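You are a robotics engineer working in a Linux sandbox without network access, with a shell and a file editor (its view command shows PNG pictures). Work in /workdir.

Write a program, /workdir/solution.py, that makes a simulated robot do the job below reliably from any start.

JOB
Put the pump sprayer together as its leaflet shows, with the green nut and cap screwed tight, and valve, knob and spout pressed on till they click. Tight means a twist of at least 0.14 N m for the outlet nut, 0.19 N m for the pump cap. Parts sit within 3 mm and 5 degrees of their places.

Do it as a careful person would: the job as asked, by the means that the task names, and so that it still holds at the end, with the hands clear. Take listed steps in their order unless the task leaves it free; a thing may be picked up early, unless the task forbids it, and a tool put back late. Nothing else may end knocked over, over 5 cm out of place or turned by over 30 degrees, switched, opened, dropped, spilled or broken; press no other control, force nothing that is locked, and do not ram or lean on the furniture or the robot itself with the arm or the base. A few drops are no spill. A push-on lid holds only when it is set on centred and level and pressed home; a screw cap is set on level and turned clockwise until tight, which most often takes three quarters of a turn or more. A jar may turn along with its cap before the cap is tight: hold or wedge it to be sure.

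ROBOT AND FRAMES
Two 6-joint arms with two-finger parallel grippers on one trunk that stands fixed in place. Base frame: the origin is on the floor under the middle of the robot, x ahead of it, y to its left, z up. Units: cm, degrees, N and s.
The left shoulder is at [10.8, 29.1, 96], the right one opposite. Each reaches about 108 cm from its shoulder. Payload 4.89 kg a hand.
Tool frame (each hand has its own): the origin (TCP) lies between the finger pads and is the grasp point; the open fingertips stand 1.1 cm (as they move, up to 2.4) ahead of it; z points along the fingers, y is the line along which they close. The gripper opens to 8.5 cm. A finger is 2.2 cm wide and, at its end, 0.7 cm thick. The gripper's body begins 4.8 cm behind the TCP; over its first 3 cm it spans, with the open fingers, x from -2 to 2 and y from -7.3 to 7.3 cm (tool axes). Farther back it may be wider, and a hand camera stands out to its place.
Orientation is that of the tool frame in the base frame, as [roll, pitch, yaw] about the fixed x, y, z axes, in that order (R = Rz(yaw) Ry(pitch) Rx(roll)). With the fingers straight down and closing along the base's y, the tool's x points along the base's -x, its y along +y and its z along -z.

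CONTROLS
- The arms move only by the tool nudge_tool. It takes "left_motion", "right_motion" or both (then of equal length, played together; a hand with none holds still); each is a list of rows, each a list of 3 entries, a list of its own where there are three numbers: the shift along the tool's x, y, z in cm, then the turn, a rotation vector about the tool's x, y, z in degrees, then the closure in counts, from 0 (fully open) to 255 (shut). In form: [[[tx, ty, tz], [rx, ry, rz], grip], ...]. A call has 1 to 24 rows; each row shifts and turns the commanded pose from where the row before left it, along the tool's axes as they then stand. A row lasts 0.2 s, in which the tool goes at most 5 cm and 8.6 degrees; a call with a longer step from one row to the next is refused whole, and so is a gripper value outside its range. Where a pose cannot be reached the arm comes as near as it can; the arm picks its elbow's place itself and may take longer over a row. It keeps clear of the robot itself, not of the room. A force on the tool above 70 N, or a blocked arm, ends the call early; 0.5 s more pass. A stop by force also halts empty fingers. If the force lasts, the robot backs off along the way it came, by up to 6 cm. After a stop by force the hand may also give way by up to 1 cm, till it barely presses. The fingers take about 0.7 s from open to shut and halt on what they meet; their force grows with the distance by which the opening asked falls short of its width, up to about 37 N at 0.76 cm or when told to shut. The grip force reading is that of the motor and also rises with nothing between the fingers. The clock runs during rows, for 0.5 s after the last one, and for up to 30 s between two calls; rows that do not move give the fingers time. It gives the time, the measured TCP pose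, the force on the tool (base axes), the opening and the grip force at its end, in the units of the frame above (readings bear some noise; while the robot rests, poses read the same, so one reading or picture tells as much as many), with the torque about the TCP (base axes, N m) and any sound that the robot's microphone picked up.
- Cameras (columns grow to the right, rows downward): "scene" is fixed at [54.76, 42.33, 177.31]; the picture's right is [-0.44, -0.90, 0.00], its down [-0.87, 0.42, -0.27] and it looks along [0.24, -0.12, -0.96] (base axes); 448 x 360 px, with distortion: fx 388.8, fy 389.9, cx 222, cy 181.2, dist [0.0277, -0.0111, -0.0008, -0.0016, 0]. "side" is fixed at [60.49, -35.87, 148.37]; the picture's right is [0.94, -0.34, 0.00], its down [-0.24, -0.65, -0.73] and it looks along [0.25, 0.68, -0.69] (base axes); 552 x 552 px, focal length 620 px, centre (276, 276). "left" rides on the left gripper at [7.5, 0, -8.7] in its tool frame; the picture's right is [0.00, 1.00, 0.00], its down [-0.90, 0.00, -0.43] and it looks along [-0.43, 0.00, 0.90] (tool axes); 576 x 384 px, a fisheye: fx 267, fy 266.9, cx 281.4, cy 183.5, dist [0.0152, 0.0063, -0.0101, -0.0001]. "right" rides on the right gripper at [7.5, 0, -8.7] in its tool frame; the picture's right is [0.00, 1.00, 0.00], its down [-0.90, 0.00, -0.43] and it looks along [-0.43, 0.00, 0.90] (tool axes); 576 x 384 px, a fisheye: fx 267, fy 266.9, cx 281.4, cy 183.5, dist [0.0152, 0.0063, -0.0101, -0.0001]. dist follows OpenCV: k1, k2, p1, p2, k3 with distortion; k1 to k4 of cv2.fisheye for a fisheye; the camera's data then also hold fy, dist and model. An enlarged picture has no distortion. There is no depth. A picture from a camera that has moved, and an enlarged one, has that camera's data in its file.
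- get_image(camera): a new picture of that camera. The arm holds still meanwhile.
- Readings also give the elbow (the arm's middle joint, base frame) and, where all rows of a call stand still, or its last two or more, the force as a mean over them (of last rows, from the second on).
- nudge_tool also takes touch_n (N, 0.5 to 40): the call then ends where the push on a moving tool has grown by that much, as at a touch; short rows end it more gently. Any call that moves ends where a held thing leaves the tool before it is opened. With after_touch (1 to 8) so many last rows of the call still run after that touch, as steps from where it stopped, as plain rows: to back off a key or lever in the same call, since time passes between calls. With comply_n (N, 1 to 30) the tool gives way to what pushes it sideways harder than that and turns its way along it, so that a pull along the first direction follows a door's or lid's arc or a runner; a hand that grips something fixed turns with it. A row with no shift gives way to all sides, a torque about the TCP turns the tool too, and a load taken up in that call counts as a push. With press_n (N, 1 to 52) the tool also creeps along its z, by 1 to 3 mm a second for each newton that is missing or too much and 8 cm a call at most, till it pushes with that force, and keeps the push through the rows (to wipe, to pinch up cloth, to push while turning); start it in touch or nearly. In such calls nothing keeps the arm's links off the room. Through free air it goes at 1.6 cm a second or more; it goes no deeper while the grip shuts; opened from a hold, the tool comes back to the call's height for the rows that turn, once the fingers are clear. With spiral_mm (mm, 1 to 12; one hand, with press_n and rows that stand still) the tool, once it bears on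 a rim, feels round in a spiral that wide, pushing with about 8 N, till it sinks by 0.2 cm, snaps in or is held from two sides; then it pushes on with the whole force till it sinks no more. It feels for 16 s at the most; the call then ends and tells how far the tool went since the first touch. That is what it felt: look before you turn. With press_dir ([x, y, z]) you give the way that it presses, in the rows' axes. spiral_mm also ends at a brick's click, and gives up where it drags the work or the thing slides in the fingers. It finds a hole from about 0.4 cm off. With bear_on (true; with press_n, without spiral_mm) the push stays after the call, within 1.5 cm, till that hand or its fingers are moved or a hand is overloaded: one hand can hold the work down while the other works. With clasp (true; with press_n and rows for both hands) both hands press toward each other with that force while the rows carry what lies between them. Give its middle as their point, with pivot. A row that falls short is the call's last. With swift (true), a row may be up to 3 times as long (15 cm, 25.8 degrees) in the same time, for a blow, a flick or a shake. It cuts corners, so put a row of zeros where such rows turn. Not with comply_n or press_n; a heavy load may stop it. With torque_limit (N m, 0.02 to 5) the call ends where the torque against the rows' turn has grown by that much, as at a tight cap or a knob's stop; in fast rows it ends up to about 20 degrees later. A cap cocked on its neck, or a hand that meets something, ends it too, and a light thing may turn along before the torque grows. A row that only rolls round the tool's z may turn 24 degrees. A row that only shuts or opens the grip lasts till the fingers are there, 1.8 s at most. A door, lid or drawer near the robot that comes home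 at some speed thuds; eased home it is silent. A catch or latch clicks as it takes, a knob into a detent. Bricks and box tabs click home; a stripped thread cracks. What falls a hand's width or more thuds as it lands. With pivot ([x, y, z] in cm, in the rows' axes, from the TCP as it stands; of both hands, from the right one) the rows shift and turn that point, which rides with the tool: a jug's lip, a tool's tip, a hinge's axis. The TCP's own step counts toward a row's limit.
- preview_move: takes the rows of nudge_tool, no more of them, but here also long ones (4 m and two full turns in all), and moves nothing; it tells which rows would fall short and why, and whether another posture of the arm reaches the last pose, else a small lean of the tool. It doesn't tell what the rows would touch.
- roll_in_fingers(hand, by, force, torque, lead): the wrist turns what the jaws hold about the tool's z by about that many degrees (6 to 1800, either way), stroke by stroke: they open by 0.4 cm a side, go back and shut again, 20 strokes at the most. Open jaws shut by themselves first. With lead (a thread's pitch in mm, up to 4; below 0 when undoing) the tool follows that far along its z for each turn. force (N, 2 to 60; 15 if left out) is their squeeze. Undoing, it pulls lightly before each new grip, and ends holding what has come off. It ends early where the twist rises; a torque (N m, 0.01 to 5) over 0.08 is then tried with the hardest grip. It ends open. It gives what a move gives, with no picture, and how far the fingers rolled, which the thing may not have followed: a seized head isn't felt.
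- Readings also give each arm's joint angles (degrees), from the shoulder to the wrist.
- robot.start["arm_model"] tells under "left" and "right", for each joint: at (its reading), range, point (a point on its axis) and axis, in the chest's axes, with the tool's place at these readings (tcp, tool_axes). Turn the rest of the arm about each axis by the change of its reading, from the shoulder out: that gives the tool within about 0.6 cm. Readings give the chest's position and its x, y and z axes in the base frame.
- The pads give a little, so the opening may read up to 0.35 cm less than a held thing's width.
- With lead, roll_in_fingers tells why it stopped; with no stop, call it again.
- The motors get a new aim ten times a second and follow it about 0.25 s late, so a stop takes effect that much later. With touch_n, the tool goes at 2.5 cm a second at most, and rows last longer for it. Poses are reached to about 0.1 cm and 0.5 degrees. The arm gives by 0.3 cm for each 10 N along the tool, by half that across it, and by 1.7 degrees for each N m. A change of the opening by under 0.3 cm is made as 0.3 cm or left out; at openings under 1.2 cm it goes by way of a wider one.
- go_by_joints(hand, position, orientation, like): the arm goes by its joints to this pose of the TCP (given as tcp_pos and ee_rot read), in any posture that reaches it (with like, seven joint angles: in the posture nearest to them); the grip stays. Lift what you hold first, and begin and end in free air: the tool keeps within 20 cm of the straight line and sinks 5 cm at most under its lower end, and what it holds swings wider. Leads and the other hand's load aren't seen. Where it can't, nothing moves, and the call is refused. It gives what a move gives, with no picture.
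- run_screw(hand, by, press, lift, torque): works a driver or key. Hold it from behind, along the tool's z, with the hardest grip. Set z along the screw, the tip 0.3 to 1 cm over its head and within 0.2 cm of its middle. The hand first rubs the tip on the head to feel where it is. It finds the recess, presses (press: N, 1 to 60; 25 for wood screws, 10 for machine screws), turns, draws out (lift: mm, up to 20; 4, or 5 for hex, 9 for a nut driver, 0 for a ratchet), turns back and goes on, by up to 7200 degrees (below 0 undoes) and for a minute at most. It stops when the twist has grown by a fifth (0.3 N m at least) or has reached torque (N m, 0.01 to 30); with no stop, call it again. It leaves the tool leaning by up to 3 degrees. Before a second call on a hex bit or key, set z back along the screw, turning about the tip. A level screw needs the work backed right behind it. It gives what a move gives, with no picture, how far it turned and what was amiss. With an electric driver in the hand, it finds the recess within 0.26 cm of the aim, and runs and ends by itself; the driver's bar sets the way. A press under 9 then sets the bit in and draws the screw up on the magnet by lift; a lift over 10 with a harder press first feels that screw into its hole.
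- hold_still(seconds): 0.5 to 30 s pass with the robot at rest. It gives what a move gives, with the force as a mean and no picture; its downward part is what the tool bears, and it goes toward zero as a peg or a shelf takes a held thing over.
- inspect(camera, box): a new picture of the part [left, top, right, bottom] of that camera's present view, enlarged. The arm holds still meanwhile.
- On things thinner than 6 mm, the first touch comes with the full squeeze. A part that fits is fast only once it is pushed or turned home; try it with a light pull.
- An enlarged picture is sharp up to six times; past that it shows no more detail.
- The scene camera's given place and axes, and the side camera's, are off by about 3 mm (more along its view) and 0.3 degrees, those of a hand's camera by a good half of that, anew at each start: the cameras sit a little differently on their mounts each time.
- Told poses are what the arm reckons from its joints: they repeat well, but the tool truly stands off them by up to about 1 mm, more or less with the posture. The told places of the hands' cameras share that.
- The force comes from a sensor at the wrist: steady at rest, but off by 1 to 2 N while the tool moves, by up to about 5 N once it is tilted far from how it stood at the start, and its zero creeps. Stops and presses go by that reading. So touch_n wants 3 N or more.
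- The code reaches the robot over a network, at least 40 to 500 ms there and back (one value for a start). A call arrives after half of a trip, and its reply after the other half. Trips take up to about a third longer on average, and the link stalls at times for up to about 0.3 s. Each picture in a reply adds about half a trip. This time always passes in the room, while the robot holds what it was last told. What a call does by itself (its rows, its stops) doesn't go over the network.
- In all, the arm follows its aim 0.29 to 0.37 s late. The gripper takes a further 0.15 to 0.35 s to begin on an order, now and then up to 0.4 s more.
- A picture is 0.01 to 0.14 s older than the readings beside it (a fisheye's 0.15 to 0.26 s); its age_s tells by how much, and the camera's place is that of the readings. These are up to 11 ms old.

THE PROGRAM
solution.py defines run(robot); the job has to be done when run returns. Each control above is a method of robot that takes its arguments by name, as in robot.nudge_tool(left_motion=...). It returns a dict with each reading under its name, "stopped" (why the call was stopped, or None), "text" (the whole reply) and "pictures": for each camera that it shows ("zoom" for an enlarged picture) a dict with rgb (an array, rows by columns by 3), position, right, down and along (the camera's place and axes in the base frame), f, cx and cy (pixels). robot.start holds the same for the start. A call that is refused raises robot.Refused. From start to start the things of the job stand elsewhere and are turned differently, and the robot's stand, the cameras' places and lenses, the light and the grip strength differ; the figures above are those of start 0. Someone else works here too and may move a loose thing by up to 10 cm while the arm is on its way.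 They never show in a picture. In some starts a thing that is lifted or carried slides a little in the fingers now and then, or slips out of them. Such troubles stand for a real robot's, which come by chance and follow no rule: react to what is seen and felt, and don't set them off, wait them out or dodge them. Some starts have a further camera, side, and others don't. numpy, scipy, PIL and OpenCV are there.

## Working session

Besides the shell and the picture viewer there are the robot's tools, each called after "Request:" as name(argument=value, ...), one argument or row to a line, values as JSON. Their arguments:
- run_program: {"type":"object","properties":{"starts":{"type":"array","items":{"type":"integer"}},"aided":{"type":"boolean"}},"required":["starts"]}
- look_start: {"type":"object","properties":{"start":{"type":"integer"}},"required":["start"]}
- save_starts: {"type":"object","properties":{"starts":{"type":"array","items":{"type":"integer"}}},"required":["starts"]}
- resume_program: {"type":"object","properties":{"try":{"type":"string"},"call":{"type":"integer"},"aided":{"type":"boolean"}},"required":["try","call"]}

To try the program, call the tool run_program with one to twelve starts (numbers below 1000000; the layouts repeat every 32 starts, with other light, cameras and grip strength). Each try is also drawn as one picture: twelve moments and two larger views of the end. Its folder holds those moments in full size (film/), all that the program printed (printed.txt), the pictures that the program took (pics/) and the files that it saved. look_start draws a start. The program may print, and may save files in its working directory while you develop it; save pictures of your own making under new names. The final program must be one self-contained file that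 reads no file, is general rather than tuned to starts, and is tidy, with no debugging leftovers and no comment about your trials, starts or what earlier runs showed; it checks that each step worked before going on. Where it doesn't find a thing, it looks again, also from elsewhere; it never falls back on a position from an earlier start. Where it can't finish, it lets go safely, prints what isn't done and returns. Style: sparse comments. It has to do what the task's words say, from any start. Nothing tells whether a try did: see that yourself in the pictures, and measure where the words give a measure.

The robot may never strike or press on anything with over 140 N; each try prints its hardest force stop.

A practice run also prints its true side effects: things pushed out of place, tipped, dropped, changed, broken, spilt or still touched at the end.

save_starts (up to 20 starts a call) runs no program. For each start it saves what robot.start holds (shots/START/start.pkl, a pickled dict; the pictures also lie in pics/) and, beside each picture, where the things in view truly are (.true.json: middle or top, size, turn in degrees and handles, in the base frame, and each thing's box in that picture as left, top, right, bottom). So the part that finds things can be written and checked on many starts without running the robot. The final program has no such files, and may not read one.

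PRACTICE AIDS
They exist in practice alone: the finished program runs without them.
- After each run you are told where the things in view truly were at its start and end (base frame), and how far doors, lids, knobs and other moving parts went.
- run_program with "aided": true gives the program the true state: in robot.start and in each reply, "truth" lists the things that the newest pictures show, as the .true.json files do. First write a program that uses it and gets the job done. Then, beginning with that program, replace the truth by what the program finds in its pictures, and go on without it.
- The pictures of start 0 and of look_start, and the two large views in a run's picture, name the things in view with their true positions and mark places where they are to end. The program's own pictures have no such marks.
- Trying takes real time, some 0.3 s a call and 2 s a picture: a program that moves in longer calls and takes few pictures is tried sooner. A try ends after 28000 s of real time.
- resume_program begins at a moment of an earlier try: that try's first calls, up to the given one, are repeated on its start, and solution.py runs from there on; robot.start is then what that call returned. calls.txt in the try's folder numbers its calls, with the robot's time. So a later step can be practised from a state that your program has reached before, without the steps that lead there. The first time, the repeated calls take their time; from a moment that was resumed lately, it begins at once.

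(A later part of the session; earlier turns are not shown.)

```bash
cd /workdir && cat src/03_vision.py src/04_arm.py
```

```text
# ---------------------------------------------------------------- vision

# hue, its tolerance, and the saturation from which a colour counts
COLOURS = {'green': (121, 28, 0.16), 'yellow': (53, 9, 0.35), 'orange': (21, 9, 0.3),
           'red': (2, 10, 0.25), 'blue': (214, 25, 0.2), 'wood': (36, 10, 0.25),
           'brass': (42, 14, 0.35)}

Outline = namedtuple('Outline', 'points pixels normals cues share')
Fit = namedtuple('Fit', 'pose score')
NO_FIT = Fit(None, 0.0)


def cue_map(cue, rgb):
    """An image that is higher inside what has this cue than around it."""
    if cue in COLOURS:
        hue, tolerance, least = COLOURS[cue]
        hues, saturation, value = cv2.split(cv2.cvtColor(np.maximum(rgb, 0), cv2.COLOR_RGB2HSV))
        saturation = saturation * value / (value + 8)
        strength = ramp(saturation, 0.6 * least, least + 0.25)
        if cue == 'brass':  # has the hue of wood, but is more saturated
            strength += ramp(saturation, 0.62, 0.85)
        likeness = ramp(np.abs(wrap(hues - hue)), 1.3 * tolerance, 0.7 * tolerance)
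        return (likeness * strength)[..., None]
    if cue == 'edge':
        return np.log(np.maximum(rgb, 0) + 6) * 1.5
    light = np.log(np.maximum(rgb.mean(-1, keepdims=True), 0) + 6)
    return light * 2 if cue == 'light' else -light


def stitch(tiles):
    """One picture of enlarged ones that overlap, with their exposures evened out."""
    focal = tiles[0]['f']
    warps = [np.array([[1, 0, -t['cx']], [0, 1, -t['cy']]]) * focal / t['f'] for t in tiles]
    low = np.min([warp[:, 2] for warp in warps], 0)
    high = np.max([warp @ [*t['rgb'].shape[1::-1], 1] for warp, t in zip(warps, tiles)], 0)
    width, height = (high - low).astype(int)
    whole, filled = np.zeros((height, width, 3), np.float32), np.zeros((height, width), bool)
    for warp, tile in zip(warps, tiles):
        warp[:, 2] -= low
        padded = np.dstack([tile['rgb'], np.ones(tile['rgb'].shape[:2])]).astype(np.float32)
        placed = cv2.warpAffine(padded, warp, (width, height))
        rgb, covered = placed[..., :3], placed[..., 3] > 0.99
        shared = covered & filled
        if shared.any():
            rgb = rgb * whole[shared].mean() / rgb[shared].mean()
        whole[covered & ~filled] = rgb[covered & ~filled]
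        filled |= covered
    return dict(tiles[0], rgb=whole, cx=-low[0], cy=-low[1])


class View:
    """A picture without distortion, with what hides things in it."""

    def __init__(self, picture, white=1.0, mount=np.zeros(6)):
        self.rgb = (picture['rgb'] / white).astype(np.float32)
        self.focal, self.centre = picture['f'], np.array([picture['cx'], picture['cy']])
        self.size = np.array(self.rgb.shape[1::-1])
        self.told = frame(picture['position'], picture['along'], np.array(picture['right']))
        self.pose = self.told @ twist(mount)
        self.robot, self.things, self.margin = Shape(), Shape(), -0.03
        self.cache = {}

    @property
    def eye(self):
        return self.pose[:3, 3]

    def project(self, points):
        local = (points - self.eye) @ self.pose[:3, :3]
        return local[..., :2] / np.maximum(local[..., 2:], 0.5) * self.focal + self.centre

    def ray(self, pixels):
        flat = (np.asarray(pixels) - self.centre) / self.focal
        return np.concatenate([flat, np.ones_like(flat[..., :1])], -1) @ self.pose[:3, :3].T

    def on_plane(self, pixels, z):
        ray = self.ray(pixels)
        return self.eye + ray * (z - self.eye[2]) / np.minimum(ray[..., 2:], -0.02)

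    def scale(self, point):
        """Pixels for each cm at that point."""
        return self.focal / max((point - self.eye) @ self.pose[:3, 2], 0.5)

    def sample(self, pixels):
        return cv2.remap(self.rgb, pixels.astype(np.float32), None, cv2.INTER_LINEAR,
                         borderMode=cv2.BORDER_REPLICATE)

    def shows(self, points):
        pixels = self.project(points)
        inside = ((pixels > 4) & (pixels < self.size - 5)).all(1)
        margin = 0.2 + 0.006 * norm(points.mean(0) - self.eye)
        behind = 1 + 4 / norm(points - self.eye, axis=1)
        return (inside & ~self.robot.crossed(self.eye, points, margin, behind)
                & ~self.things.crossed(self.eye, points, self.margin, 1 - (behind - 1) / 30))

    def slopes(self, cue, step):
        """Gradients of a cue at a coarser resolution, with their strength levelled off."""
        if (cue, step) not in self.cache:
            small = cv2.GaussianBlur(self.rgb, (0, 0), 0.4 * step)[::step, ::step]
            image = cue_map(cue, np.ascontiguousarray(small))
            slope = np.stack([np.gradient(image, axis=1), np.gradient(image, axis=0)], -1)
            strength = norm(slope, axis=-1)
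            slope = np.take_along_axis(slope, strength.argmax(-1)[..., None, None], 2)[:, :, 0]
            self.cache[cue, step] = -slope / (strength.max(-1, keepdims=True) + 0.07)
        return self.cache[cue, step]


def outline(view, shape, pose, count=200):
    """Visible points on a shape's outline and rims, with their outward normals in the picture."""
    if shape.members:
        return joint_outline(view, shape.members, pose, count)
    rims = [(cue, points) for cue, points, up in shape.rims
            if angle(pose[:3, :3] @ up, view.eye - apply(pose, points[0])) < 80]
    loops = []
    for cue, points in shape.hulls + rims:
        pixels = view.project(apply(pose, points)).astype(np.float32)
        order = cv2.convexHull(pixels, returnPoints=False)[:, 0]
        loops.append((cue, points[order], pixels[order]))
    starts, ends = (np.vstack([np.roll(loop[1], k, 0) for loop in loops]) for k in (0, -1))
    tails, heads = (np.vstack([np.roll(loop[2], k, 0) for loop in loops]) for k in (0, -1))
    owner = np.concatenate([np.full(len(loop[1]), i) for i, loop in enumerate(loops)])
    is_telling = np.array([cue == 'brass' for cue, _ in shape.hulls]
                          + [cue == 'dark' or np.ptp(points[:, 0]) < 1.4 for cue, points in rims])
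    lengths = norm(heads - tails, axis=1) * np.where(is_telling[owner], 2.5, 1) + 1e-9
    passed = np.cumsum(lengths)
    marks = np.arange(0.1, passed[-1], max(passed[-1] / (4 * count), 1.0))
    edge = np.searchsorted(passed, marks)
    part = 1 - (passed[edge] - marks) / lengths[edge]
    points = starts[edge] + part[:, None] * (ends - starts)[edge]
    normals = unit((heads - tails)[edge][:, ::-1] * [1, -1])
    placed = apply(pose, points)
    pixels = view.project(placed)

    keep = np.ones(len(points), bool)
    is_rim = owner[edge] >= len(shape.hulls)
    probes = pixels + 0.6 * normals
    for _, _, loop in loops[:len(shape.hulls)]:
        in_box = ((probes > loop.min(0)) & (probes < loop.max(0))).all(1)
        within = np.flatnonzero(keep & ~is_rim & in_box)
        sides = (np.roll(loop, -1, 0) - loop)[:, ::-1] * [1, -1]
        keep[within] = (probes[within] @ sides.T - (loop * sides).sum(1)).max(1) > 0
    if is_rim.any():
        keep[is_rim] = ~shape.crossed(apply(inv(pose), view.eye), points[is_rim], -0.13)
    chosen = np.flatnonzero(keep)
    chosen = chosen[np.linspace(0, len(chosen) - 1, min(count, len(chosen))).astype(int)]
    seen = view.shows(placed[chosen])
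    chosen = chosen[seen]
    cues = np.array([loop[0] for loop in loops])[owner[edge[chosen]]]
    return Outline(points[chosen], pixels[chosen], normals[chosen], cues, seen.mean())


def joint_outline(view, members, pose, count):
    """The outlines of a thing and of the parts on it, less what they hide of one another."""
    eye, lines = apply(inv(pose), view.eye), []
    for i, (shape, at) in enumerate(members):
        line = outline(view, shape, pose @ at, count // 3 if i else count)
        points, keep = apply(at, line.points), np.ones(len(line.points), bool)
        for other, place in members[:i] + members[i + 1:]:
            keep &= ~other.crossed(apply(inv(place), eye), apply(inv(place), points), -0.03, 0.995)
        lines.append(Outline(points[keep], line.pixels[keep], line.normals[keep], line.cues[keep],
                             line.share))
    return Outline(*map(np.concatenate, list(zip(*lines))[:4]), lines[0].share)


def find_edges(view, line, reach):
    """For each outline point, how far out along its normal the edge lies, and how clear it is."""
    pitch = max(0.5, reach / 12)
    steps = np.arange(-1 - round(reach / pitch) - 5, round(reach / pitch) + 7) * pitch
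    along = line.normals[:, ::-1] * [1, -1]
    strips = line.pixels[:, None] + steps[:, None] * line.normals[:, None]
    profile = sum(view.sample(strips + k * along[:, None]) for k in (-1.2, 0, 1.2)) / 3
    score = np.zeros(profile.shape[:2])
    for cue in set(line.cues):
        rows = line.cues == cue
        slope = -gaussian_filter1d(cue_map(cue, profile[rows]), 1.5, axis=1, order=1)
        score[rows] = np.abs(slope).max(-1) if cue == 'edge' else np.maximum(slope[..., 0], 0)
    score /= score + 0.04
    peak = (score >= np.roll(score, 1, 1)) & (score >= np.roll(score, -1, 1))
    rank = score * peak * np.exp(-0.35 * (steps / reach) ** 2) * (np.abs(steps) <= reach + pitch)
    rows, best = np.arange(len(score)), rank.argmax(1)
    clarity = score[rows, best] * (rank[rows, best] > 0)

    contrast = norm(gaussian_filter1d(profile, 1.5, axis=1, order=1), axis=-1)
    around = np.clip(best[:, None] + np.arange(-3, 4), 1, len(steps) - 2)
    best = around[rows, contrast[rows[:, None], around].argmax(1)]
    a, b, c = (contrast[rows, best + k] for k in (-1, 0, 1))
    fraction = np.clip(0.5 * (a - c) / np.minimum(a - 2 * b + c, -1e-6), -0.5, 0.5)
    return steps[best] + pitch * fraction, clarity


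def refine(views, shape, guess, slack, axes=np.eye(3), reach=0.25):
    """Moves a pose onto the edges. Slack is how far it may be off along and about the axes."""
    pivot = pose_of(apply(guess, shape.middle), axes)
    move, pose = np.zeros(6), guess
    prior = np.diag(1 / np.square(np.asarray(slack, float)))
    for narrowing in (1, 0.7, 0.45, 0.3, 0.15, 0.1, 0.1):
        slopes, offsets, weights, widths, shares = [], [], [], [], []
        for view in views:
            line = outline(view, shape, pose)
            shares.append(line.share)
            if len(line.points) < 8:
                continue
            width = max(1.5, reach * narrowing * view.scale(pivot[:3, 3]))
            offset, clarity = find_edges(view, line, width)
            placed = apply(pose, line.points)
            depth = (placed - view.eye) @ view.pose[:3, 2]
            inward = -((line.pixels - view.centre) * line.normals).sum(1)
            push = np.c_[line.normals * view.focal, inward] / depth[:, None] @ view.pose[:3, :3].T
            swing = np.radians(np.cross(placed - pivot[:3, 3], push))
            slopes.append(np.c_[push @ axes, swing @ axes])
            offsets.append(offset)
            weights.append(clarity)
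            widths.append(np.full(len(offset), width))
        if not slopes:
            return NO_FIT
        slopes = np.vstack(slopes)
        offsets, weights, widths = map(np.concatenate, (offsets, weights, widths))
        step = np.zeros(6)
        for _ in range(4):
            miss = offsets - slopes @ step
            weight = 0.3 * (weights / (1 + (3 * miss / widths) ** 2)) ** 2
            step = np.linalg.solve(slopes.T * weight @ slopes + prior,
                                   slopes.T @ (weight * offsets) - prior @ move)
        move = move + step
        pose = pivot @ twist(move) @ inv(pivot) @ guess
    found = np.abs(offsets - slopes @ step) < max(1.2, 0.035 * view.scale(pivot[:3, 3]))
    return Fit(pose, np.mean(found * ramp(weights, 0.1, 0.4)) * min(1, 0.5 + max(shares)))


def sweep(view, shape, guess, spread, density):
    """Slides a pose's outline over the picture; gives the scores, and the pixels for each step."""
    scale = view.scale(apply(guess, shape.middle))
    step = max(1, round(scale / density))
    line = outline(view, shape, guess, 110)
    if line.share < 0.2:
        return np.zeros((1, 1)), step
    span = int(min(spread * scale / step, 150)) + 1
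    score = np.zeros((2 * span + 1, 2 * span + 1), np.float32)
    for cue in set(line.cues):
        padded = np.pad(view.slopes(cue, step), ((span, span + 1), (span, span + 1), (0, 0)))
        rows = line.cues == cue
        cells = np.round(line.pixels[rows] / step).astype(int)
        for (u, v), (a, b) in zip(cells, line.normals[rows]):
            window = padded[v:v + len(score), u:u + len(score)]
            agreement = window[..., 0] * a + window[..., 1] * b
            score += np.abs(agreement) if cue == 'edge' else np.maximum(agreement, -0.3)
    return score / len(line.points) * min(1, 0.5 + line.share), step


def match(views, shape, guess, spread, keep_height=True, detail=30):
    """The best score that a pose gets within that spread, and the pose moved there."""
    middle, density = apply(guess, shape.middle), detail / np.clip(shape.extent, 2.7, 20)
    sweeps = [(view, *sweep(view, shape, guess, spread, density)) for view in views]
    if len(views) == 1:
        view, score, step = sweeps[0]
        cell = np.array(np.unravel_index(score.argmax(), score.shape)[::-1]) - len(score) // 2
        pixel = view.project(middle) + cell * step
        if keep_height:
            moved = view.on_plane(pixel, middle[2])
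        else:
            moved = view.eye + view.ray(pixel) * view.focal / view.scale(middle)
        return score.max(), shift(moved - middle) @ guess
    span = int(spread * density) + 1
    steps = np.arange(-span, span + 1) / density
    rises = [0] if keep_height else steps[steps > min(TABLE_Z - shape.lowest(guess), 0) - 0.3]
    moves, total = np.stack(np.meshgrid(steps, steps, rises), -1).reshape(-1, 3), 0
    for view, score, step in sweeps:
        cells = (view.project(middle + moves) - view.project(middle)) / step + len(score) // 2
        total += np.maximum(map_coordinates(score, cells.T[::-1], order=1), 0.2) / len(views)
    return total.max(), shift(moves[total.argmax()]) @ guess


def all_round(view, shape, pose):
    """A factor that is low where only one side of an outline shows, as any edge would fit that."""
    normals = outline(view, shape, pose, 60).normals
    return 1 - 0.4 * ramp(norm(normals.sum(0)) / max(len(normals), 1), 0.45, 0.8)


def contrast(view, pose, radius):
    """How much the colours differ across a circle about a pose's z, if that faces the camera."""
    inner, outer = (apply(pose, circle(radius + side, 0)) for side in (-0.18, 0.18))
    seen = view.shows(inner) & view.shows(outer)
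    if seen.mean() < 0.3 or angle(pose[:3, 2], view.eye - pose[:3, 3]) > 72:
        return 0.0
    inner, outer = np.log(view.sample(view.project(np.array([inner[seen], outer[seen]]))) + 10)
    return np.median(np.abs(inner - outer).max(-1))


def right_way_round(views, name, fit):
    """The cap has the same outline either way: its ends are told by the hole and the mouth."""
    def evidence(pose):
        return sum(contrast(view, pose @ shift(0, 0, 3.1), 0.65)
                   + contrast(view, pose @ turn(X, 180), 2.17) for view in views)

    if name != 'cap' or not fit.score:
        return fit
    flipped = fit.pose @ turn(X, 180, SHAPES[name].middle)
    return Fit(flipped, fit.score) if evidence(flipped) > evidence(fit.pose) + 0.15 else fit


def best_of(fits):
    return max(fits, key=lambda fit: fit.score, default=NO_FIT)


def shortlist(views, shape, guesses, spread, keep_height, detail, kept):
    ranked = sorted((match(views, shape, guess, spread, keep_height, detail) for guess in guesses),
                    key=lambda item: -item[0])
    return [pose for score, pose in ranked[:kept] if score > 0.7 * ranked[0][0]]


def locate(views, shape, guesses, spread, slack, axes=np.eye(3), keep_height=True):
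    """The best fit of a shape within that spread of any of the guesses."""
    for detail, kept in ((30, 8), (75, 3)):
        guesses = shortlist(views, shape, guesses, spread, keep_height, detail, kept)
        spread = min(spread, 0.12 * shape.extent)
    reach = max(0.25, 0.03 * shape.extent)
    fits = [refine(views, shape, guess, slack, axes, reach) for guess in guesses]
    return best_of(Fit(pose, (support + match(views, shape, pose, 0, keep_height, 75)[0]) / 2
                       * max(all_round(view, shape, pose) for view in views))
                   for pose, support in fits if support)


def locate_freely(views, shape, guesses, spread):
    """As locate, for a part that may stand at any slant."""
    def above_table(pose):
        sight = apply(pose, shape.middle) - views[0].eye
        return shift(sight / sight[2] * max(TABLE_Z - shape.lowest(pose), 0)) @ pose

    slack, keep_height = (1, 1, 0.6, 10, 10, 10), len(views) == 1
    poses = [above_table(guess) for guess in guesses]
    poses = shortlist(views, shape, poses, spread, keep_height, 16, 20 + len(poses) // 20)
    for lean in (8, 4) if shape.extent > 5 else ():
        leans = [HOME, *(turn(level(yaw), lean, shape.middle) for yaw in range(0, 360, 60))]
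        poses = [above_table(pose @ other) for pose in poses for other in leans]
        poses = shortlist(views, shape, poses, 0.16 * lean, keep_height, 35, 16)
    for reach in (0.5, 0.3):
        fits = [refine(views, shape, pose, slack, reach=reach) for pose in poses]
        poses = [above_table(fit.pose) for fit in fits if fit.score]
        poses = shortlist(views, shape, poses, 0.3, keep_height, 30, 8 + len(poses) // 5)
    return locate(views, shape, poses, 0.3, slack, keep_height=keep_height)


# ---------------------------------------------------------------- the arm

UPPER_ARM, FOREARM, WRIST_SIDE, WRIST_OUT, HAND_LENGTH = 42.5, 39.2, 13.4, 10.0, 24.2
FULL_GAP, GIVE = 8.5, 0.048
CAMERA = frame((7.5, 0, -8.7), (-0.43, 0, 0.903), Y)

Posture = namedtuple('Posture', 'elbow wrist centre out across bend roll')


def fingertip(gap):
    """How far the fingertips stand ahead of the TCP at that opening."""
    return np.sqrt(32.66 - (gap / 2 - 0.58) ** 2) - 3.33


def finger_shape(gap):
    shape, inner, tip = Shape(), gap / 2, fingertip(gap)
    for side in (HOME, turn(Z, 180)):
        shape.box(None, (-1.1, 1.1), (inner, inner + 0.7), (tip - 3.8, tip), side)
        shape.box(None, (-0.8, 0.8), (inner + 0.7, inner + 1.4), (tip - 4.2, tip - 0.6), side)
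    return shape


def palm_shape(gap):
    shape, inner, tip = Shape(), gap / 2, fingertip(gap)
    for side in (HOME, turn(Z, 180)):
        shape.box(None, (-1.5, 1.5), (inner, inner + 3.2), (tip - 5.7, tip - 4.0), side)
        shape.box(None, (-2, 2), (inner, 6.1 + 0.15 * gap), (-9.5, tip - 5.7), side)
    shape.box(None, (-2, 2), (-4.2, 4.2), (-10.5, -4.8)).rod(3.8, -14, -8.4)
    return shape.box(None, (-5.4, -2.9), (-1.8, 1.8), (-12.2, -8.4))


@functools.lru_cache(None)
def hand_points(gap):
    """Points on the fingers, and on the rest of the hand with its camera."""
    camera = Shape().box(None, (6.4, 10), (-2.2, 2.2), (-11.7, -8.4))
    return finger_shape(gap).skin(0.75), palm_shape(gap).add(camera).skin(2.0)


class Arm:
    """One arm: where its links lie for a pose of the tool, and its moves."""

    def __init__(self, robot, side):
        self.robot, self.side = robot, side
        self.reading, self.clicked = robot.start, False
        shoulder = robot.start['arm_model'][side]['point'][0]
        self.base = np.add(shoulder, robot.start['chest position'])
        self.offset = -WRIST_SIDE if side == 'left' else WRIST_SIDE
        self.aim = self.pose
        self.first_heading = heading(self.aim[:3, 3] - self.base)
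        self.closure = round(255 * max(0, 1 - self.gap / FULL_GAP))

    def note(self, reading):
        self.reading = reading
        self.clicked |= 'snap' in str(reading.get('heard'))

    def read(self, name):
        return np.array(self.reading[f'{self.side}_{name}'], float)

    @property
    def pose(self):
        rotation = Rotation.from_euler('xyz', self.read('ee_rot'), degrees=True)
        return pose_of(self.read('tcp_pos'), rotation.as_matrix())

    @property
    def gap(self):
        return float(self.read('finger_gap'))

    def posture(self, poses):
        poses = np.reshape(poses, (-1, 4, 4))
        x, y, z, position = poses[:, :3].transpose(2, 0, 1)
        centre = position - HAND_LENGTH * z
        away = centre - self.base
        pan = np.arctan2(away[:, 1], away[:, 0])
        pan -= np.arcsin(np.clip(self.offset / norm(away[:, :2], axis=1), -1, 1))
        ahead = np.stack([np.cos(pan), np.sin(pan), 0 * pan], 1)
        across = np.cross(Z, ahead)
        out = unit(np.cross(z, across))
        wrist = centre - WRIST_OUT * out - self.offset * across
        far, high = ((wrist - self.base) * ahead).sum(1), wrist[:, 2] - self.base[2]
        cosine = (far ** 2 + high ** 2 - UPPER_ARM ** 2 - FOREARM ** 2) / (2 * UPPER_ARM * FOREARM)
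        bend = np.arccos(np.clip(cosine, -1, 1))
        lift = np.arctan2(far, high) - np.arctan2(FOREARM * np.sin(bend),
                                                  UPPER_ARM + FOREARM * np.cos(bend))
        elbow = self.base + UPPER_ARM * (np.sin(lift)[:, None] * ahead + np.cos(lift)[:, None] * Z)
        roll = np.arctan2((y * out).sum(1), -(x * out).sum(1))
        return Posture(elbow, wrist, centre, out, across, np.degrees(bend), np.degrees(roll))

    def strain(self, poses):
        """A cost for each pose that grows toward the joints' limits, and is infinite past them."""
        poses = np.reshape(poses, (-1, 4, 4))
        posture = self.posture(poses)
        sideways = np.abs(angle(poses[:, :3, 2], posture.across) - 90)
        cost = (2 * ramp(posture.bend, 40, 10) ** 2 + ramp(posture.bend, 125, 150)
                + ramp(np.abs(posture.roll), 60, 165) ** 2 + ramp(sideways, 45, 65))
        within = ((posture.bend > 10) & (posture.bend < 150) & (np.abs(posture.roll) < 166)
                  & (sideways < 65) & (norm((posture.centre - self.base)[:, :2], axis=1) > 22))
        return np.where(within, cost, np.inf)

    def balls(self, poses):
        """Centres and radii of balls that hold the links, for each pose."""
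        poses = np.reshape(poses, (-1, 4, 4))
        posture = self.posture(poses)
        beside = self.offset * posture.across
        chains = ((poses[:, :3, 3] - 16 * poses[:, :3, 2], posture.centre, 3, 5.0),
                  (posture.centre, posture.wrist + beside, 3, 6.0),
                  (posture.wrist + beside, posture.wrist, 3, 6.8),
                  (posture.wrist, posture.elbow, 8, 5.5),
                  (posture.elbow, posture.elbow + beside, 3, 8.0))
        centres = [np.linspace(a, b, count, axis=1) for a, b, count, _ in chains]
        return np.hstack(centres), np.concatenate([[r] * count for *_, count, r in chains])

    def hand_shape(self):
        return Shape().add(finger_shape(self.gap), self.pose).add(palm_shape(self.gap), self.pose)

    def shape(self):
        shape = self.hand_shape()
        centres, radii = self.balls(self.pose)
        for centre, radius in zip(centres[0], 0.75 * radii):
            shape.rod(radius, -radius, radius, shift(centre))
        return shape

    def rolled(self, pose, roll):
        """The pose turned about the tool's z till the last joint stands at that angle."""
        return pose @ turn(Z, roll - self.posture(pose).roll[0])

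    def drawn_in(self, pose, height, back):
        """The pose at that height, and nearer to the shoulder as far as there is room."""
        inward = (self.base - pose[:3, 3]) * [1, 1, 0]
        inward = unit(inward) * np.clip(norm(inward) - 45, 0, back)
        return shift(inward + (height - pose[2, 3]) * Z) @ pose

    def glide(self, a, b):
        """Poses from a to b on a straight way that keeps the last joint within its range."""
        first, last = self.posture([a, b]).roll
        axis, lean = np.cross(a[:3, 2], b[:3, 2]) + 1e-9, angle(a[:3, 2], b[:3, 2])
        least = int(max(distance(a, b) / 4.5, abs(last - first) / 8, lean / 8)) + 1
        for count in range(least, 2 * least + 8):
            poses = [self.rolled(shift((b - a)[:3, 3] * s) @ turn(axis, lean * s, a[:3, 3]) @ a,
                                 first + (last - first) * s) for s in np.arange(count + 1) / count]
            if max(norm(rotation_between(*pair)) for pair in zip(poses, poses[1:])) < 8.3:
                break
        return through(poses)

    def follow(self, poses, **options):
        """Moves through the poses, a row for each; tells why it stopped early, if it did."""
        for first in range(0, len(poses), 24):
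            aims = [self.aim, *poses[first:first + 24]]
            rows = [[apply(inv(a), b[:3, 3]).tolist(), rotation_between(a, b).tolist(),
                     self.closure] for a, b in zip(aims, aims[1:])]
            self.note(self.robot.nudge_tool(**{f'{self.side}_motion': rows}, **options))
            self.aim = aims[-1]
            if self.reading['stopped']:
                self.aim = self.pose
                return self.reading['stopped']
            if 'press_n' in options:
                self.aim = self.pose @ shift(0, 0, GIVE * abs(self.read('force')[2]))
                return None
        self.track()
        return None

    def track(self):
        """Corrects the reckoned aim by what the motors' rounding doesn't explain."""
        pose = self.pose
        error = np.r_[(pose - self.aim)[:3, 3], self.aim[:3, :3] @ rotation_between(self.aim, pose)]
        rounding = np.repeat([0.06, 0.35], 3)
        excess = twist(error - np.clip(error, -rounding, rounding))
        self.aim = pose_of(self.aim[:3, 3] + excess[:3, 3], excess[:3, :3] @ self.aim[:3, :3])

    def slide(self, goal, step=4.5, **options):
        return self.follow(straight(self.aim, goal, step), **options)

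    def lift(self, height, step=1.5, **options):
        return self.slide(shift(0, 0, height) @ self.aim, step, **options)

    def press(self, force):
        self.follow([self.aim] * 6, press_n=force)

    def ease(self):
        self.slide(self.pose)

    def wind(self, degrees, force, **options):
        """Turns the tool clockwise under a push; gives how far it went and why it stopped."""
        roll = self.posture(self.pose).roll[0]
        stopped = self.slide(self.aim @ turn(Z, degrees), press_n=force, **options)
        return self.posture(self.pose).roll[0] - roll, stopped

    def set_gap(self, gap):
        closure = int(np.clip(round(255 * (1 - gap / FULL_GAP)), 0, 255))
        if closure != self.closure:
            self.closure = closure
            self.follow([self.aim])

    def settle(self):
        self.note(self.robot.hold_still(seconds=0.5))

    def tuck(self, swing=0):
        """A pose up near the shoulder, out of the scene camera's way."""
        spot = self.base + 29 * level(self.first_heading + np.sign(self.offset) * swing) + 16 * Z
        return self.rolled(frame(spot, -Z, X), 0)
```

```bash
cd /workdir && cat src/05_scene.py src/06_eyes.py
```

```text
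# ---------------------------------------------------------------- where things are

PARTS = ('tube', 'nut', 'valve', 'ring', 'barrel', 'plunger', 'cap', 'knob', 'spout')
# the slants of its axis at which a part can lie on the table
LYING = {'tube': [87.5], 'nut': [90, 98], 'valve': [90, 103.5], 'barrel': [86.7], 'plunger': [92.5],
         'cap': [90], 'knob': [68, 90], 'spout': [90]}
UPSIDE_DOWN = ('nut', 'valve', 'barrel', 'cap', 'knob')
HOLES = {'tube': TUBE_HOLE @ shift(0, 0, 1.2), 'plunger': PLUNGER_HOLE @ shift(0, 0, 1.2)}
HOLDERS = {'tube': ('block', HOLES['tube']), 'plunger': ('block', HOLES['plunger']),
           'spout': ('rest', shift(0, 0, 1.0))}
BLOB_CUES = {'tube': 'blue', 'nut': 'green', 'valve': 'red', 'ring': 'orange', 'cap': 'green',
             'knob': 'yellow', 'spout': 'brass', 'block': 'wood', 'rest': 'wood'}
FLAT = (2, 2, 0.01, 0.01, 0.01, 10)
# scores of a fit: good enough from several sides, good enough in one view, and too good to doubt
FAIR, SURE, CLEAR = 0.46, 0.52, 0.66


def resting(name, pose):
    """The pose shifted so that the part rests on the table with its middle over the origin."""
    middle = apply(pose, SHAPES[name].middle)
    return shift(-middle[0], -middle[1], TABLE_Z - SHAPES[name].lowest(pose)) @ pose


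def on_side(name, slants, step):
    return [turn(Z, yaw) @ turn(Y, slant) @ turn(Z, roll) for yaw in range(0, 360, step)
            for slant in slants for roll in ((82, -82) if name == 'spout' else (0,))]


@functools.lru_cache(None)
def stances(name, step, has_fallen):
    """The ways in which a thing is laid out on the table, or else may have fallen on it."""
    lies = name in ('nut', 'valve', 'spout')
    poses = on_side(name, LYING[name], step) if name in LYING and lies != has_fallen else []
    if has_fallen:
        poses += [turn(X, 180)] * (name in UPSIDE_DOWN)
    elif name not in ('tube', 'spout'):
        poses += [turn(Z, yaw) for yaw in range(0, 360, step if name in ('tank', 'block') else 360)]
    return [resting(name, pose) for pose in poses]


def settled(name, pose):
    """The pose that a part takes when it is let go just over the table."""
    def tilt(stance):
        roll = angle(stance[:3, 0], pose[:3, 0]) if name == 'spout' else 0
        return angle(stance[:3, 2], pose[:3, 2]) + roll

    stance = min(stances(name, 1, False) + stances(name, 1, True), key=tilt)
    return shift(apply(pose, SHAPES[name].middle) * [1, 1, 0]) @ stance


@functools.lru_cache(None)
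def tumbles(name):
    """Poses of a part that touches the table and is turned every way."""
    poses = []
    for slant in range(0, 91 if name == 'ring' else 181, 15):
        count = round(23 * np.sin(np.radians(slant))) + 1
        poses += [turn(Z, 360 * i / count) @ turn(Y, slant) @ turn(Z, roll) for i in range(count)
                  for roll in range(0, 360, 24 if name == 'spout' else 360)]
    return [resting(name, pose) for pose in poses]


class Scene:
    """The last known pose of each thing. A part that has a seat on a thing goes with it."""

    def __init__(self):
        self.poses, self.seats, self.last_seen = {}, {}, {}

    def put(self, name, pose):
        self.poses[name] = pose
        self.poses.update({part: pose @ self.seats[part][1] for part in self.riders(name)})

    def correct(self, name, pose):
        """Takes a finer pose of a thing; a small error in it is one that all things share."""
        error = pose[:3, 3] - self.poses[name][:3, 3]
        if norm(error) < 1.3:
            self.poses = {thing: shift(error) @ old for thing, old in self.poses.items()}
        self.put(name, pose)

    def seat(self, name, base, seat):
        self.seats[name] = base, seat
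        self.poses[name] = self.poses[base] @ seat

    def lose(self, name, last_seen):
        self.last_seen[name] = last_seen
        self.poses.pop(name, None)
        self.seats.pop(name, None)

    def whereabouts(self, name):
        """The point of the table over which a thing was last seen, or else the table's middle."""
        point = self.middle(name) if name in self.poses else self.last_seen.get(name)
        return (self.middle('table') if point is None else point) * [1, 1, 0] + TABLE_Z * Z

    def discover(self, name, pose):
        """Takes note of a thing on the table; the block comes with the parts that stand in it."""
        is_new = name not in self.poses
        self.seats.pop(name, None)
        self.put(name, pose)
        for part in HOLES if is_new and name == 'block' else ():
            self.seat(part, name, HOLES[part])

    def base(self, name):
        return self.seats[name][0] if name in self.seats else None

    def riders(self, name):
        return [part for part, (base, _) in self.seats.items() if base == name]

    def loose(self):
        return [part for part in PARTS if part in self.poses and part not in self.seats]

    def is_covered(self, name):
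        """Whether another part lies on top of this one."""
        skin, middle = apply(self.poses[name], SHAPES[name].skin(0.5)), self.middle(name)
        higher = [part for part in self.loose() if self.middle(part)[2] > middle[2]]
        cover = self.shape(skip=set(self.poses) - set(higher))
        return cover.crossed(middle + 99 * Z, skin, -0.2).any()

    def whole(self, name):
        """The shape of a thing with the parts on it."""
        shape = Shape().add(SHAPES[name])
        for part in self.riders(name):
            shape.add(SHAPES[part], self.seats[part][1])
        return shape

    def screen(self, view, name):
        """Tells a view what may hide a thing; a loose part can't borrow other things' edges."""
        view.things = self.shape(skip=('table', name, *self.riders(name)))
        view.margin = 0.25 if name in PARTS and name not in self.seats else -0.03

    def highest(self, names=None, skip=()):
        names = names or set(self.poses) - {'table', 'leaflet', *skip}
        return max(apply(self.poses[name], SHAPES[name].corners)[:, 2].max() for name in names)

    def middle(self, name):
        return apply(self.poses[name], SHAPES[name].middle)

    def gap(self, name, points):
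        return SHAPES[name].gap(apply(inv(self.poses[name]), points))

    def shape(self, skip=()):
        shape = Shape()
        for name, pose in self.poses.items():
            if name not in skip:
                shape.add(SHAPES[name], pose)
        return shape

    def clearance(self, points, radii=0.0, skip=()):
        """The distance from each ball to the nearest thing, up to 4 cm."""
        flat = points.reshape(-1, 3)
        radii = np.broadcast_to(radii, points.shape[:-1]).ravel()
        best = np.full(len(flat), 4.0)
        for name in self.poses:
            if name not in skip:
                offset = flat - self.middle(name)
                reach = 999 if name == 'table' else 1.3 * SHAPES[name].extent + 4 + radii
                close = np.flatnonzero(np.einsum('ij,ij->i', offset, offset) < reach ** 2)
                best[close] = np.minimum(best[close], self.gap(name, flat[close]) - radii[close])
        return best.reshape(points.shape[:-1])

    def table_points(self, step, border=0.0):
        xs, ys = (np.linspace(border - h, h - border, round(2 * (h - border) / step) + 1)
                  for h in TABLE_HALF)
        return apply(self.poses['table'], [(x, y, 0) for x in xs for y in ys])

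    def inside(self, points):
        """How far each point lies within the table's edge."""
        return (TABLE_HALF - np.abs(apply(inv(self.poses['table']), points)[..., :2])).min(-1)

    def white(self, view):
        """The colour cast of a camera, from the well-lit part of the grey table."""
        points = self.table_points(1.5, 2)
        colours = view.sample(view.project(points[view.shows(points)])[None])[0]
        colours = colours[colours.mean(1) > np.percentile(colours.mean(1), 40)]
        colour = np.median(colours, 0)
        return colour / colour.mean()

    def find_table(self, view):
        """Finds the table and the leaflet, which stands at its back."""
        ahead = view.on_plane(view.size / 2, TABLE_Z)
        guesses = [standing(*ahead[:2], yaw) for yaw in range(0, 180, 3)]
        table = locate([view], SHAPES['table'], guesses, 45, FLAT).pose
        if table is None:
            return False
        options = []
        for quarter in range(4):
            pose = table @ turn(Z, 90 * quarter)
            if angle(pose[:3, 0], pose[:3, 3] * [1, 1, 0]) < 75:
                guesses = [pose @ standing(8, y, yaw, 0)
                           for y in (-10, 10) for yaw in range(-16, 17, 4)]
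                options.append((locate([view], SHAPES['leaflet'], guesses, 14, FLAT), pose))
        leaflet, table = max(options, key=lambda option: option[0].score)
        guesses = [table @ turn(Z, yaw) for yaw in (-2, 0, 2)]
        table = locate([view], SHAPES['table'], guesses, 3, FLAT)
        if min(table.score, leaflet.score) < 0.25:
            return False
        self.poses.update(table=table.pose, leaflet=leaflet.pose)
        return True

    def blobs(self, view, name, least):
        """Points with a thing's colour, each with the height of what bears it."""
        own = BLOB_CUES[name]
        mask = np.uint8(cue_map(own, cv2.GaussianBlur(view.rgb, (0, 0), 1.2))[..., 0] > 0.4)
        for cue, points in view.things.hulls:
            if cue in COLOURS and abs(COLOURS[cue][0] - COLOURS[own][0]) < 8:
                pixels = np.clip(view.project(points), -4000, 4000).astype(np.int32)
                cv2.fillConvexPoly(mask, cv2.convexHull(pixels), 0)
        mask = cv2.morphologyEx(mask, cv2.MORPH_OPEN, np.ones((3, 3)))
        _, _, stats, centres = cv2.connectedComponentsWithStats(mask)
        over, spots = 5 if name == 'block' else 1.3, []
        for i in 1 + np.argsort(-stats[1:, cv2.CC_STAT_AREA])[:60]:
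            for top in (0, 7.5, 10.4, 14) if name in PARTS else (0,):
                point = view.on_plane(centres[i], TABLE_Z + top + over)[None]
                borne = self.inside(point) > -2
                if top:
                    borne = view.things.gap(point - 1.2 * over * Z) < 0.5
                before = point + 2.5 * (top > 10) * unit(view.eye - point)
                hidden = (view.things.crossed(view.eye, before, -0.4)
                          | view.robot.crossed(view.eye, point))
                area = stats[i, cv2.CC_STAT_AREA] / view.scale(point[0]) ** 2
                if borne & ~hidden and area > least:
                    spots.append((point[0], top))
        return spots[:14]

    def spacing(self, name, pose):
        """How far a thing at that pose is from all others; below zero within them."""
        skin = apply(pose, SHAPES[name].skin(0.15 * SHAPES[name].extent))
        return self.clearance(skin, skip=('table', name, *self.riders(name))).min()

    def judge(self, name, fit, doubt, must_lean=False):
        """Lowers the score of a fit by the doubt, and further where a thing could hardly be so."""
        if not fit.score or self.inside(apply(fit.pose, SHAPES[name].middle)) < 0:
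            return NO_FIT
        spacing = self.spacing(name, fit.pose)
        sunk = TABLE_Z - SHAPES[name].lowest(fit.pose)
        doubt += ramp(max(-spacing, sunk), 0.3, 1.6) ** 2 + 0.15 * (must_lean and spacing > 0.6)
        doubt += 0.08 * (name not in BLOB_CUES and angle(fit.pose[:3, 2], Z) > 5)
        return Fit(fit.pose, max(fit.score - doubt, 0))

    def search(self, view, name, any_way=False):
        """The best fit of a thing anywhere on the table; a part may also have fallen or lean."""
        self.screen(view, name)
        shape, patch = self.whole(name), SHAPES[name].coloured(BLOB_CUES.get(name))
        anchor = (patch.min(0) + patch.max(0)) / 2
        size = norm(patch - anchor, axis=1).max()
        if name in BLOB_CUES:
            spots = self.blobs(view, name, min(0.7, 0.3 * size ** 2))
            spread = 0.7 + (1.3 if name == 'tube' else 0.65) * size
        else:
            spots = [(point + 2 * Z, 0) for point in self.table_points(2 * size, size)]
            spread = 1.25 * size

        def at(poses, point, top):
            anchors = [apply(pose, anchor) for pose in poses]
            return [shift(view.on_plane(view.project(point), own[2] + top) - own) @ pose
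                    for pose, own in zip(poses, anchors)]

        best, leads = NO_FIT, []
        for has_fallen in {False, any_way}:
            poses = stances(name, 15, has_fallen)
            rough = [(locate([view], shape, at(poses, *spot), spread, FLAT), spot)
                     for spot in spots if poses]
            leads += rough
            for fit, (_, top) in sorted(rough, key=lambda item: -item[0].score)[:3]:
                if fit.score > 0.3:
                    guesses = at(stances(name, 5, has_fallen), apply(fit.pose, anchor), top)
                    fit = locate([view], shape, guesses, 0.6 * size, FLAT)
                    best = best_of([best, self.judge(name, fit, 0.03 * has_fallen)])
        if not any_way or name not in PARTS:
            return best
        for _, spot in sorted(leads, key=lambda item: -item[0].score)[:2]:
            if best.score < SURE or best.score < CLEAR and self.spacing(name, best.pose) < 0.8:
                fit = locate_freely([view], shape, at(tumbles(name), *spot), spread)
                best = best_of([best, self.judge(name, fit, 0.04, must_lean=True)])
        return best

    def examine(self, views, name, point):
        """The best fit of a part near a point in views from several sides, however it lies."""
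        shape = SHAPES[name]
        spread, step = 1.5 + 0.5 * shape.extent, 3 if shape.extent > 5 else 6
        for view in views:
            self.screen(view, name)
        poses = stances(name, step, False) + stances(name, step, True)
        guesses = shift(point * [1, 1, 0]) @ poses
        best = self.judge(name, locate(views, shape, guesses, spread, (1, 1, 0.05, 0.5, 0.5, 7)), 0)
        if best.score < CLEAR or self.spacing(name, best.pose) < 0.8:
            guesses = [shift(point - apply(pose, shape.middle)) @ pose for pose in tumbles(name)]
            fit = locate_freely(views, shape, guesses, spread)
            best = best_of([best, self.judge(name, fit, 0.02)])
        return right_way_round(views, name, best)


# ---------------------------------------------------------------- cameras

class Overhead:
    """The scene camera, enlarged tile by tile."""

    def __init__(self, robot, arms):
        self.robot, self.arms, self.white = robot, arms, 1.0
        self.size = np.array(robot.start['pictures']['scene']['rgb'].shape[1::-1])

    def picture(self):
        tile, tiles = np.round(self.size / 2.8), []
        for cell in sorted(itertools.product((0, 0.5, 1), repeat=2), key=lambda c: -c.count(0.5)):
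            corner = np.round((self.size - tile) * cell)
            box = np.r_[corner, corner + tile].astype(int).tolist()
            tiles.append(self.robot.inspect(camera='scene', box=box)['pictures']['zoom'])
        return stitch(tiles)

    def view(self, picture=None):
        view = View(picture or self.picture(), self.white)
        for arm in self.arms:
            view.robot.add(arm.shape())
        return view


class HandCamera:
    def __init__(self, robot, arm):
        self.robot, self.arm = robot, arm
        self.white, self.mount = 1.0, np.zeros(6)
        lens = robot.start['pictures'][arm.side]
        self.focal, self.centre = lens['f'], np.array([lens['cx'], lens['cy']])
        self.size = np.array(lens['rgb'].shape[1::-1])

    def view(self, points, border=12):
        """A view of these points, as large as it can be."""
        self.arm.settle()
        local = apply(inv(self.arm.pose @ CAMERA), points)
        off_axis = np.radians(angle(local, Z))[:, None]
        pixels = np.clip(self.centre + self.focal * off_axis * unit(local[:, :2]), 0, self.size)
        half = np.clip(np.ptp(pixels, axis=0).max() / 2 + border, 50, self.size[1] / 2)
        middle = np.clip((pixels.min(0) + pixels.max(0)) / 2, half, self.size - half)
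        box = np.r_[middle - half, middle + half].astype(int).tolist()
        picture = self.robot.inspect(camera=self.arm.side, box=box)['pictures']['zoom']
        view = View(picture, self.white, self.mount)
        view.robot = self.arm.hand_shape()
        return view

    def calibrate(self, sightings, tank):
        """Solves for the camera's mount and the tank's pose from fits in several views."""
        marks = np.vstack([circle(5.6, 10.4, 6), circle(1.6, 13, 4), circle(6.2, 5, 3),
                           *(apply(boss, circle(0.5, 12, 3)) for boss in (OUTLET, VALVE_BOSS))])
        seen = [view.project(apply(pose, marks)) for view, pose in sightings]
        spread = np.r_[[0.3] * 3, [0.3] * 3, 9, 9, 90, [0.03] * 3 * len(sightings)]

        def placed(unknown):
            return shift(*unknown[6:8], 0) @ tank @ turn(Z, unknown[8])

        def misses(unknown):
            parts = [unknown / spread]
            for (view, _), pixels, slip in zip(sightings, seen, unknown[9:].reshape(-1, 3)):
                view.pose = shift(slip) @ view.told @ twist(unknown[:6])
                parts.append((view.project(apply(placed(unknown), marks)) - pixels).ravel())
            return np.concatenate(parts)

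        unknown = least_squares(misses, np.zeros(len(spread)), x_scale=spread, loss='soft_l1').x
        self.mount = unknown[:6]
        return placed(unknown), np.sqrt(np.mean(misses(unknown)[len(spread):] ** 2))
```

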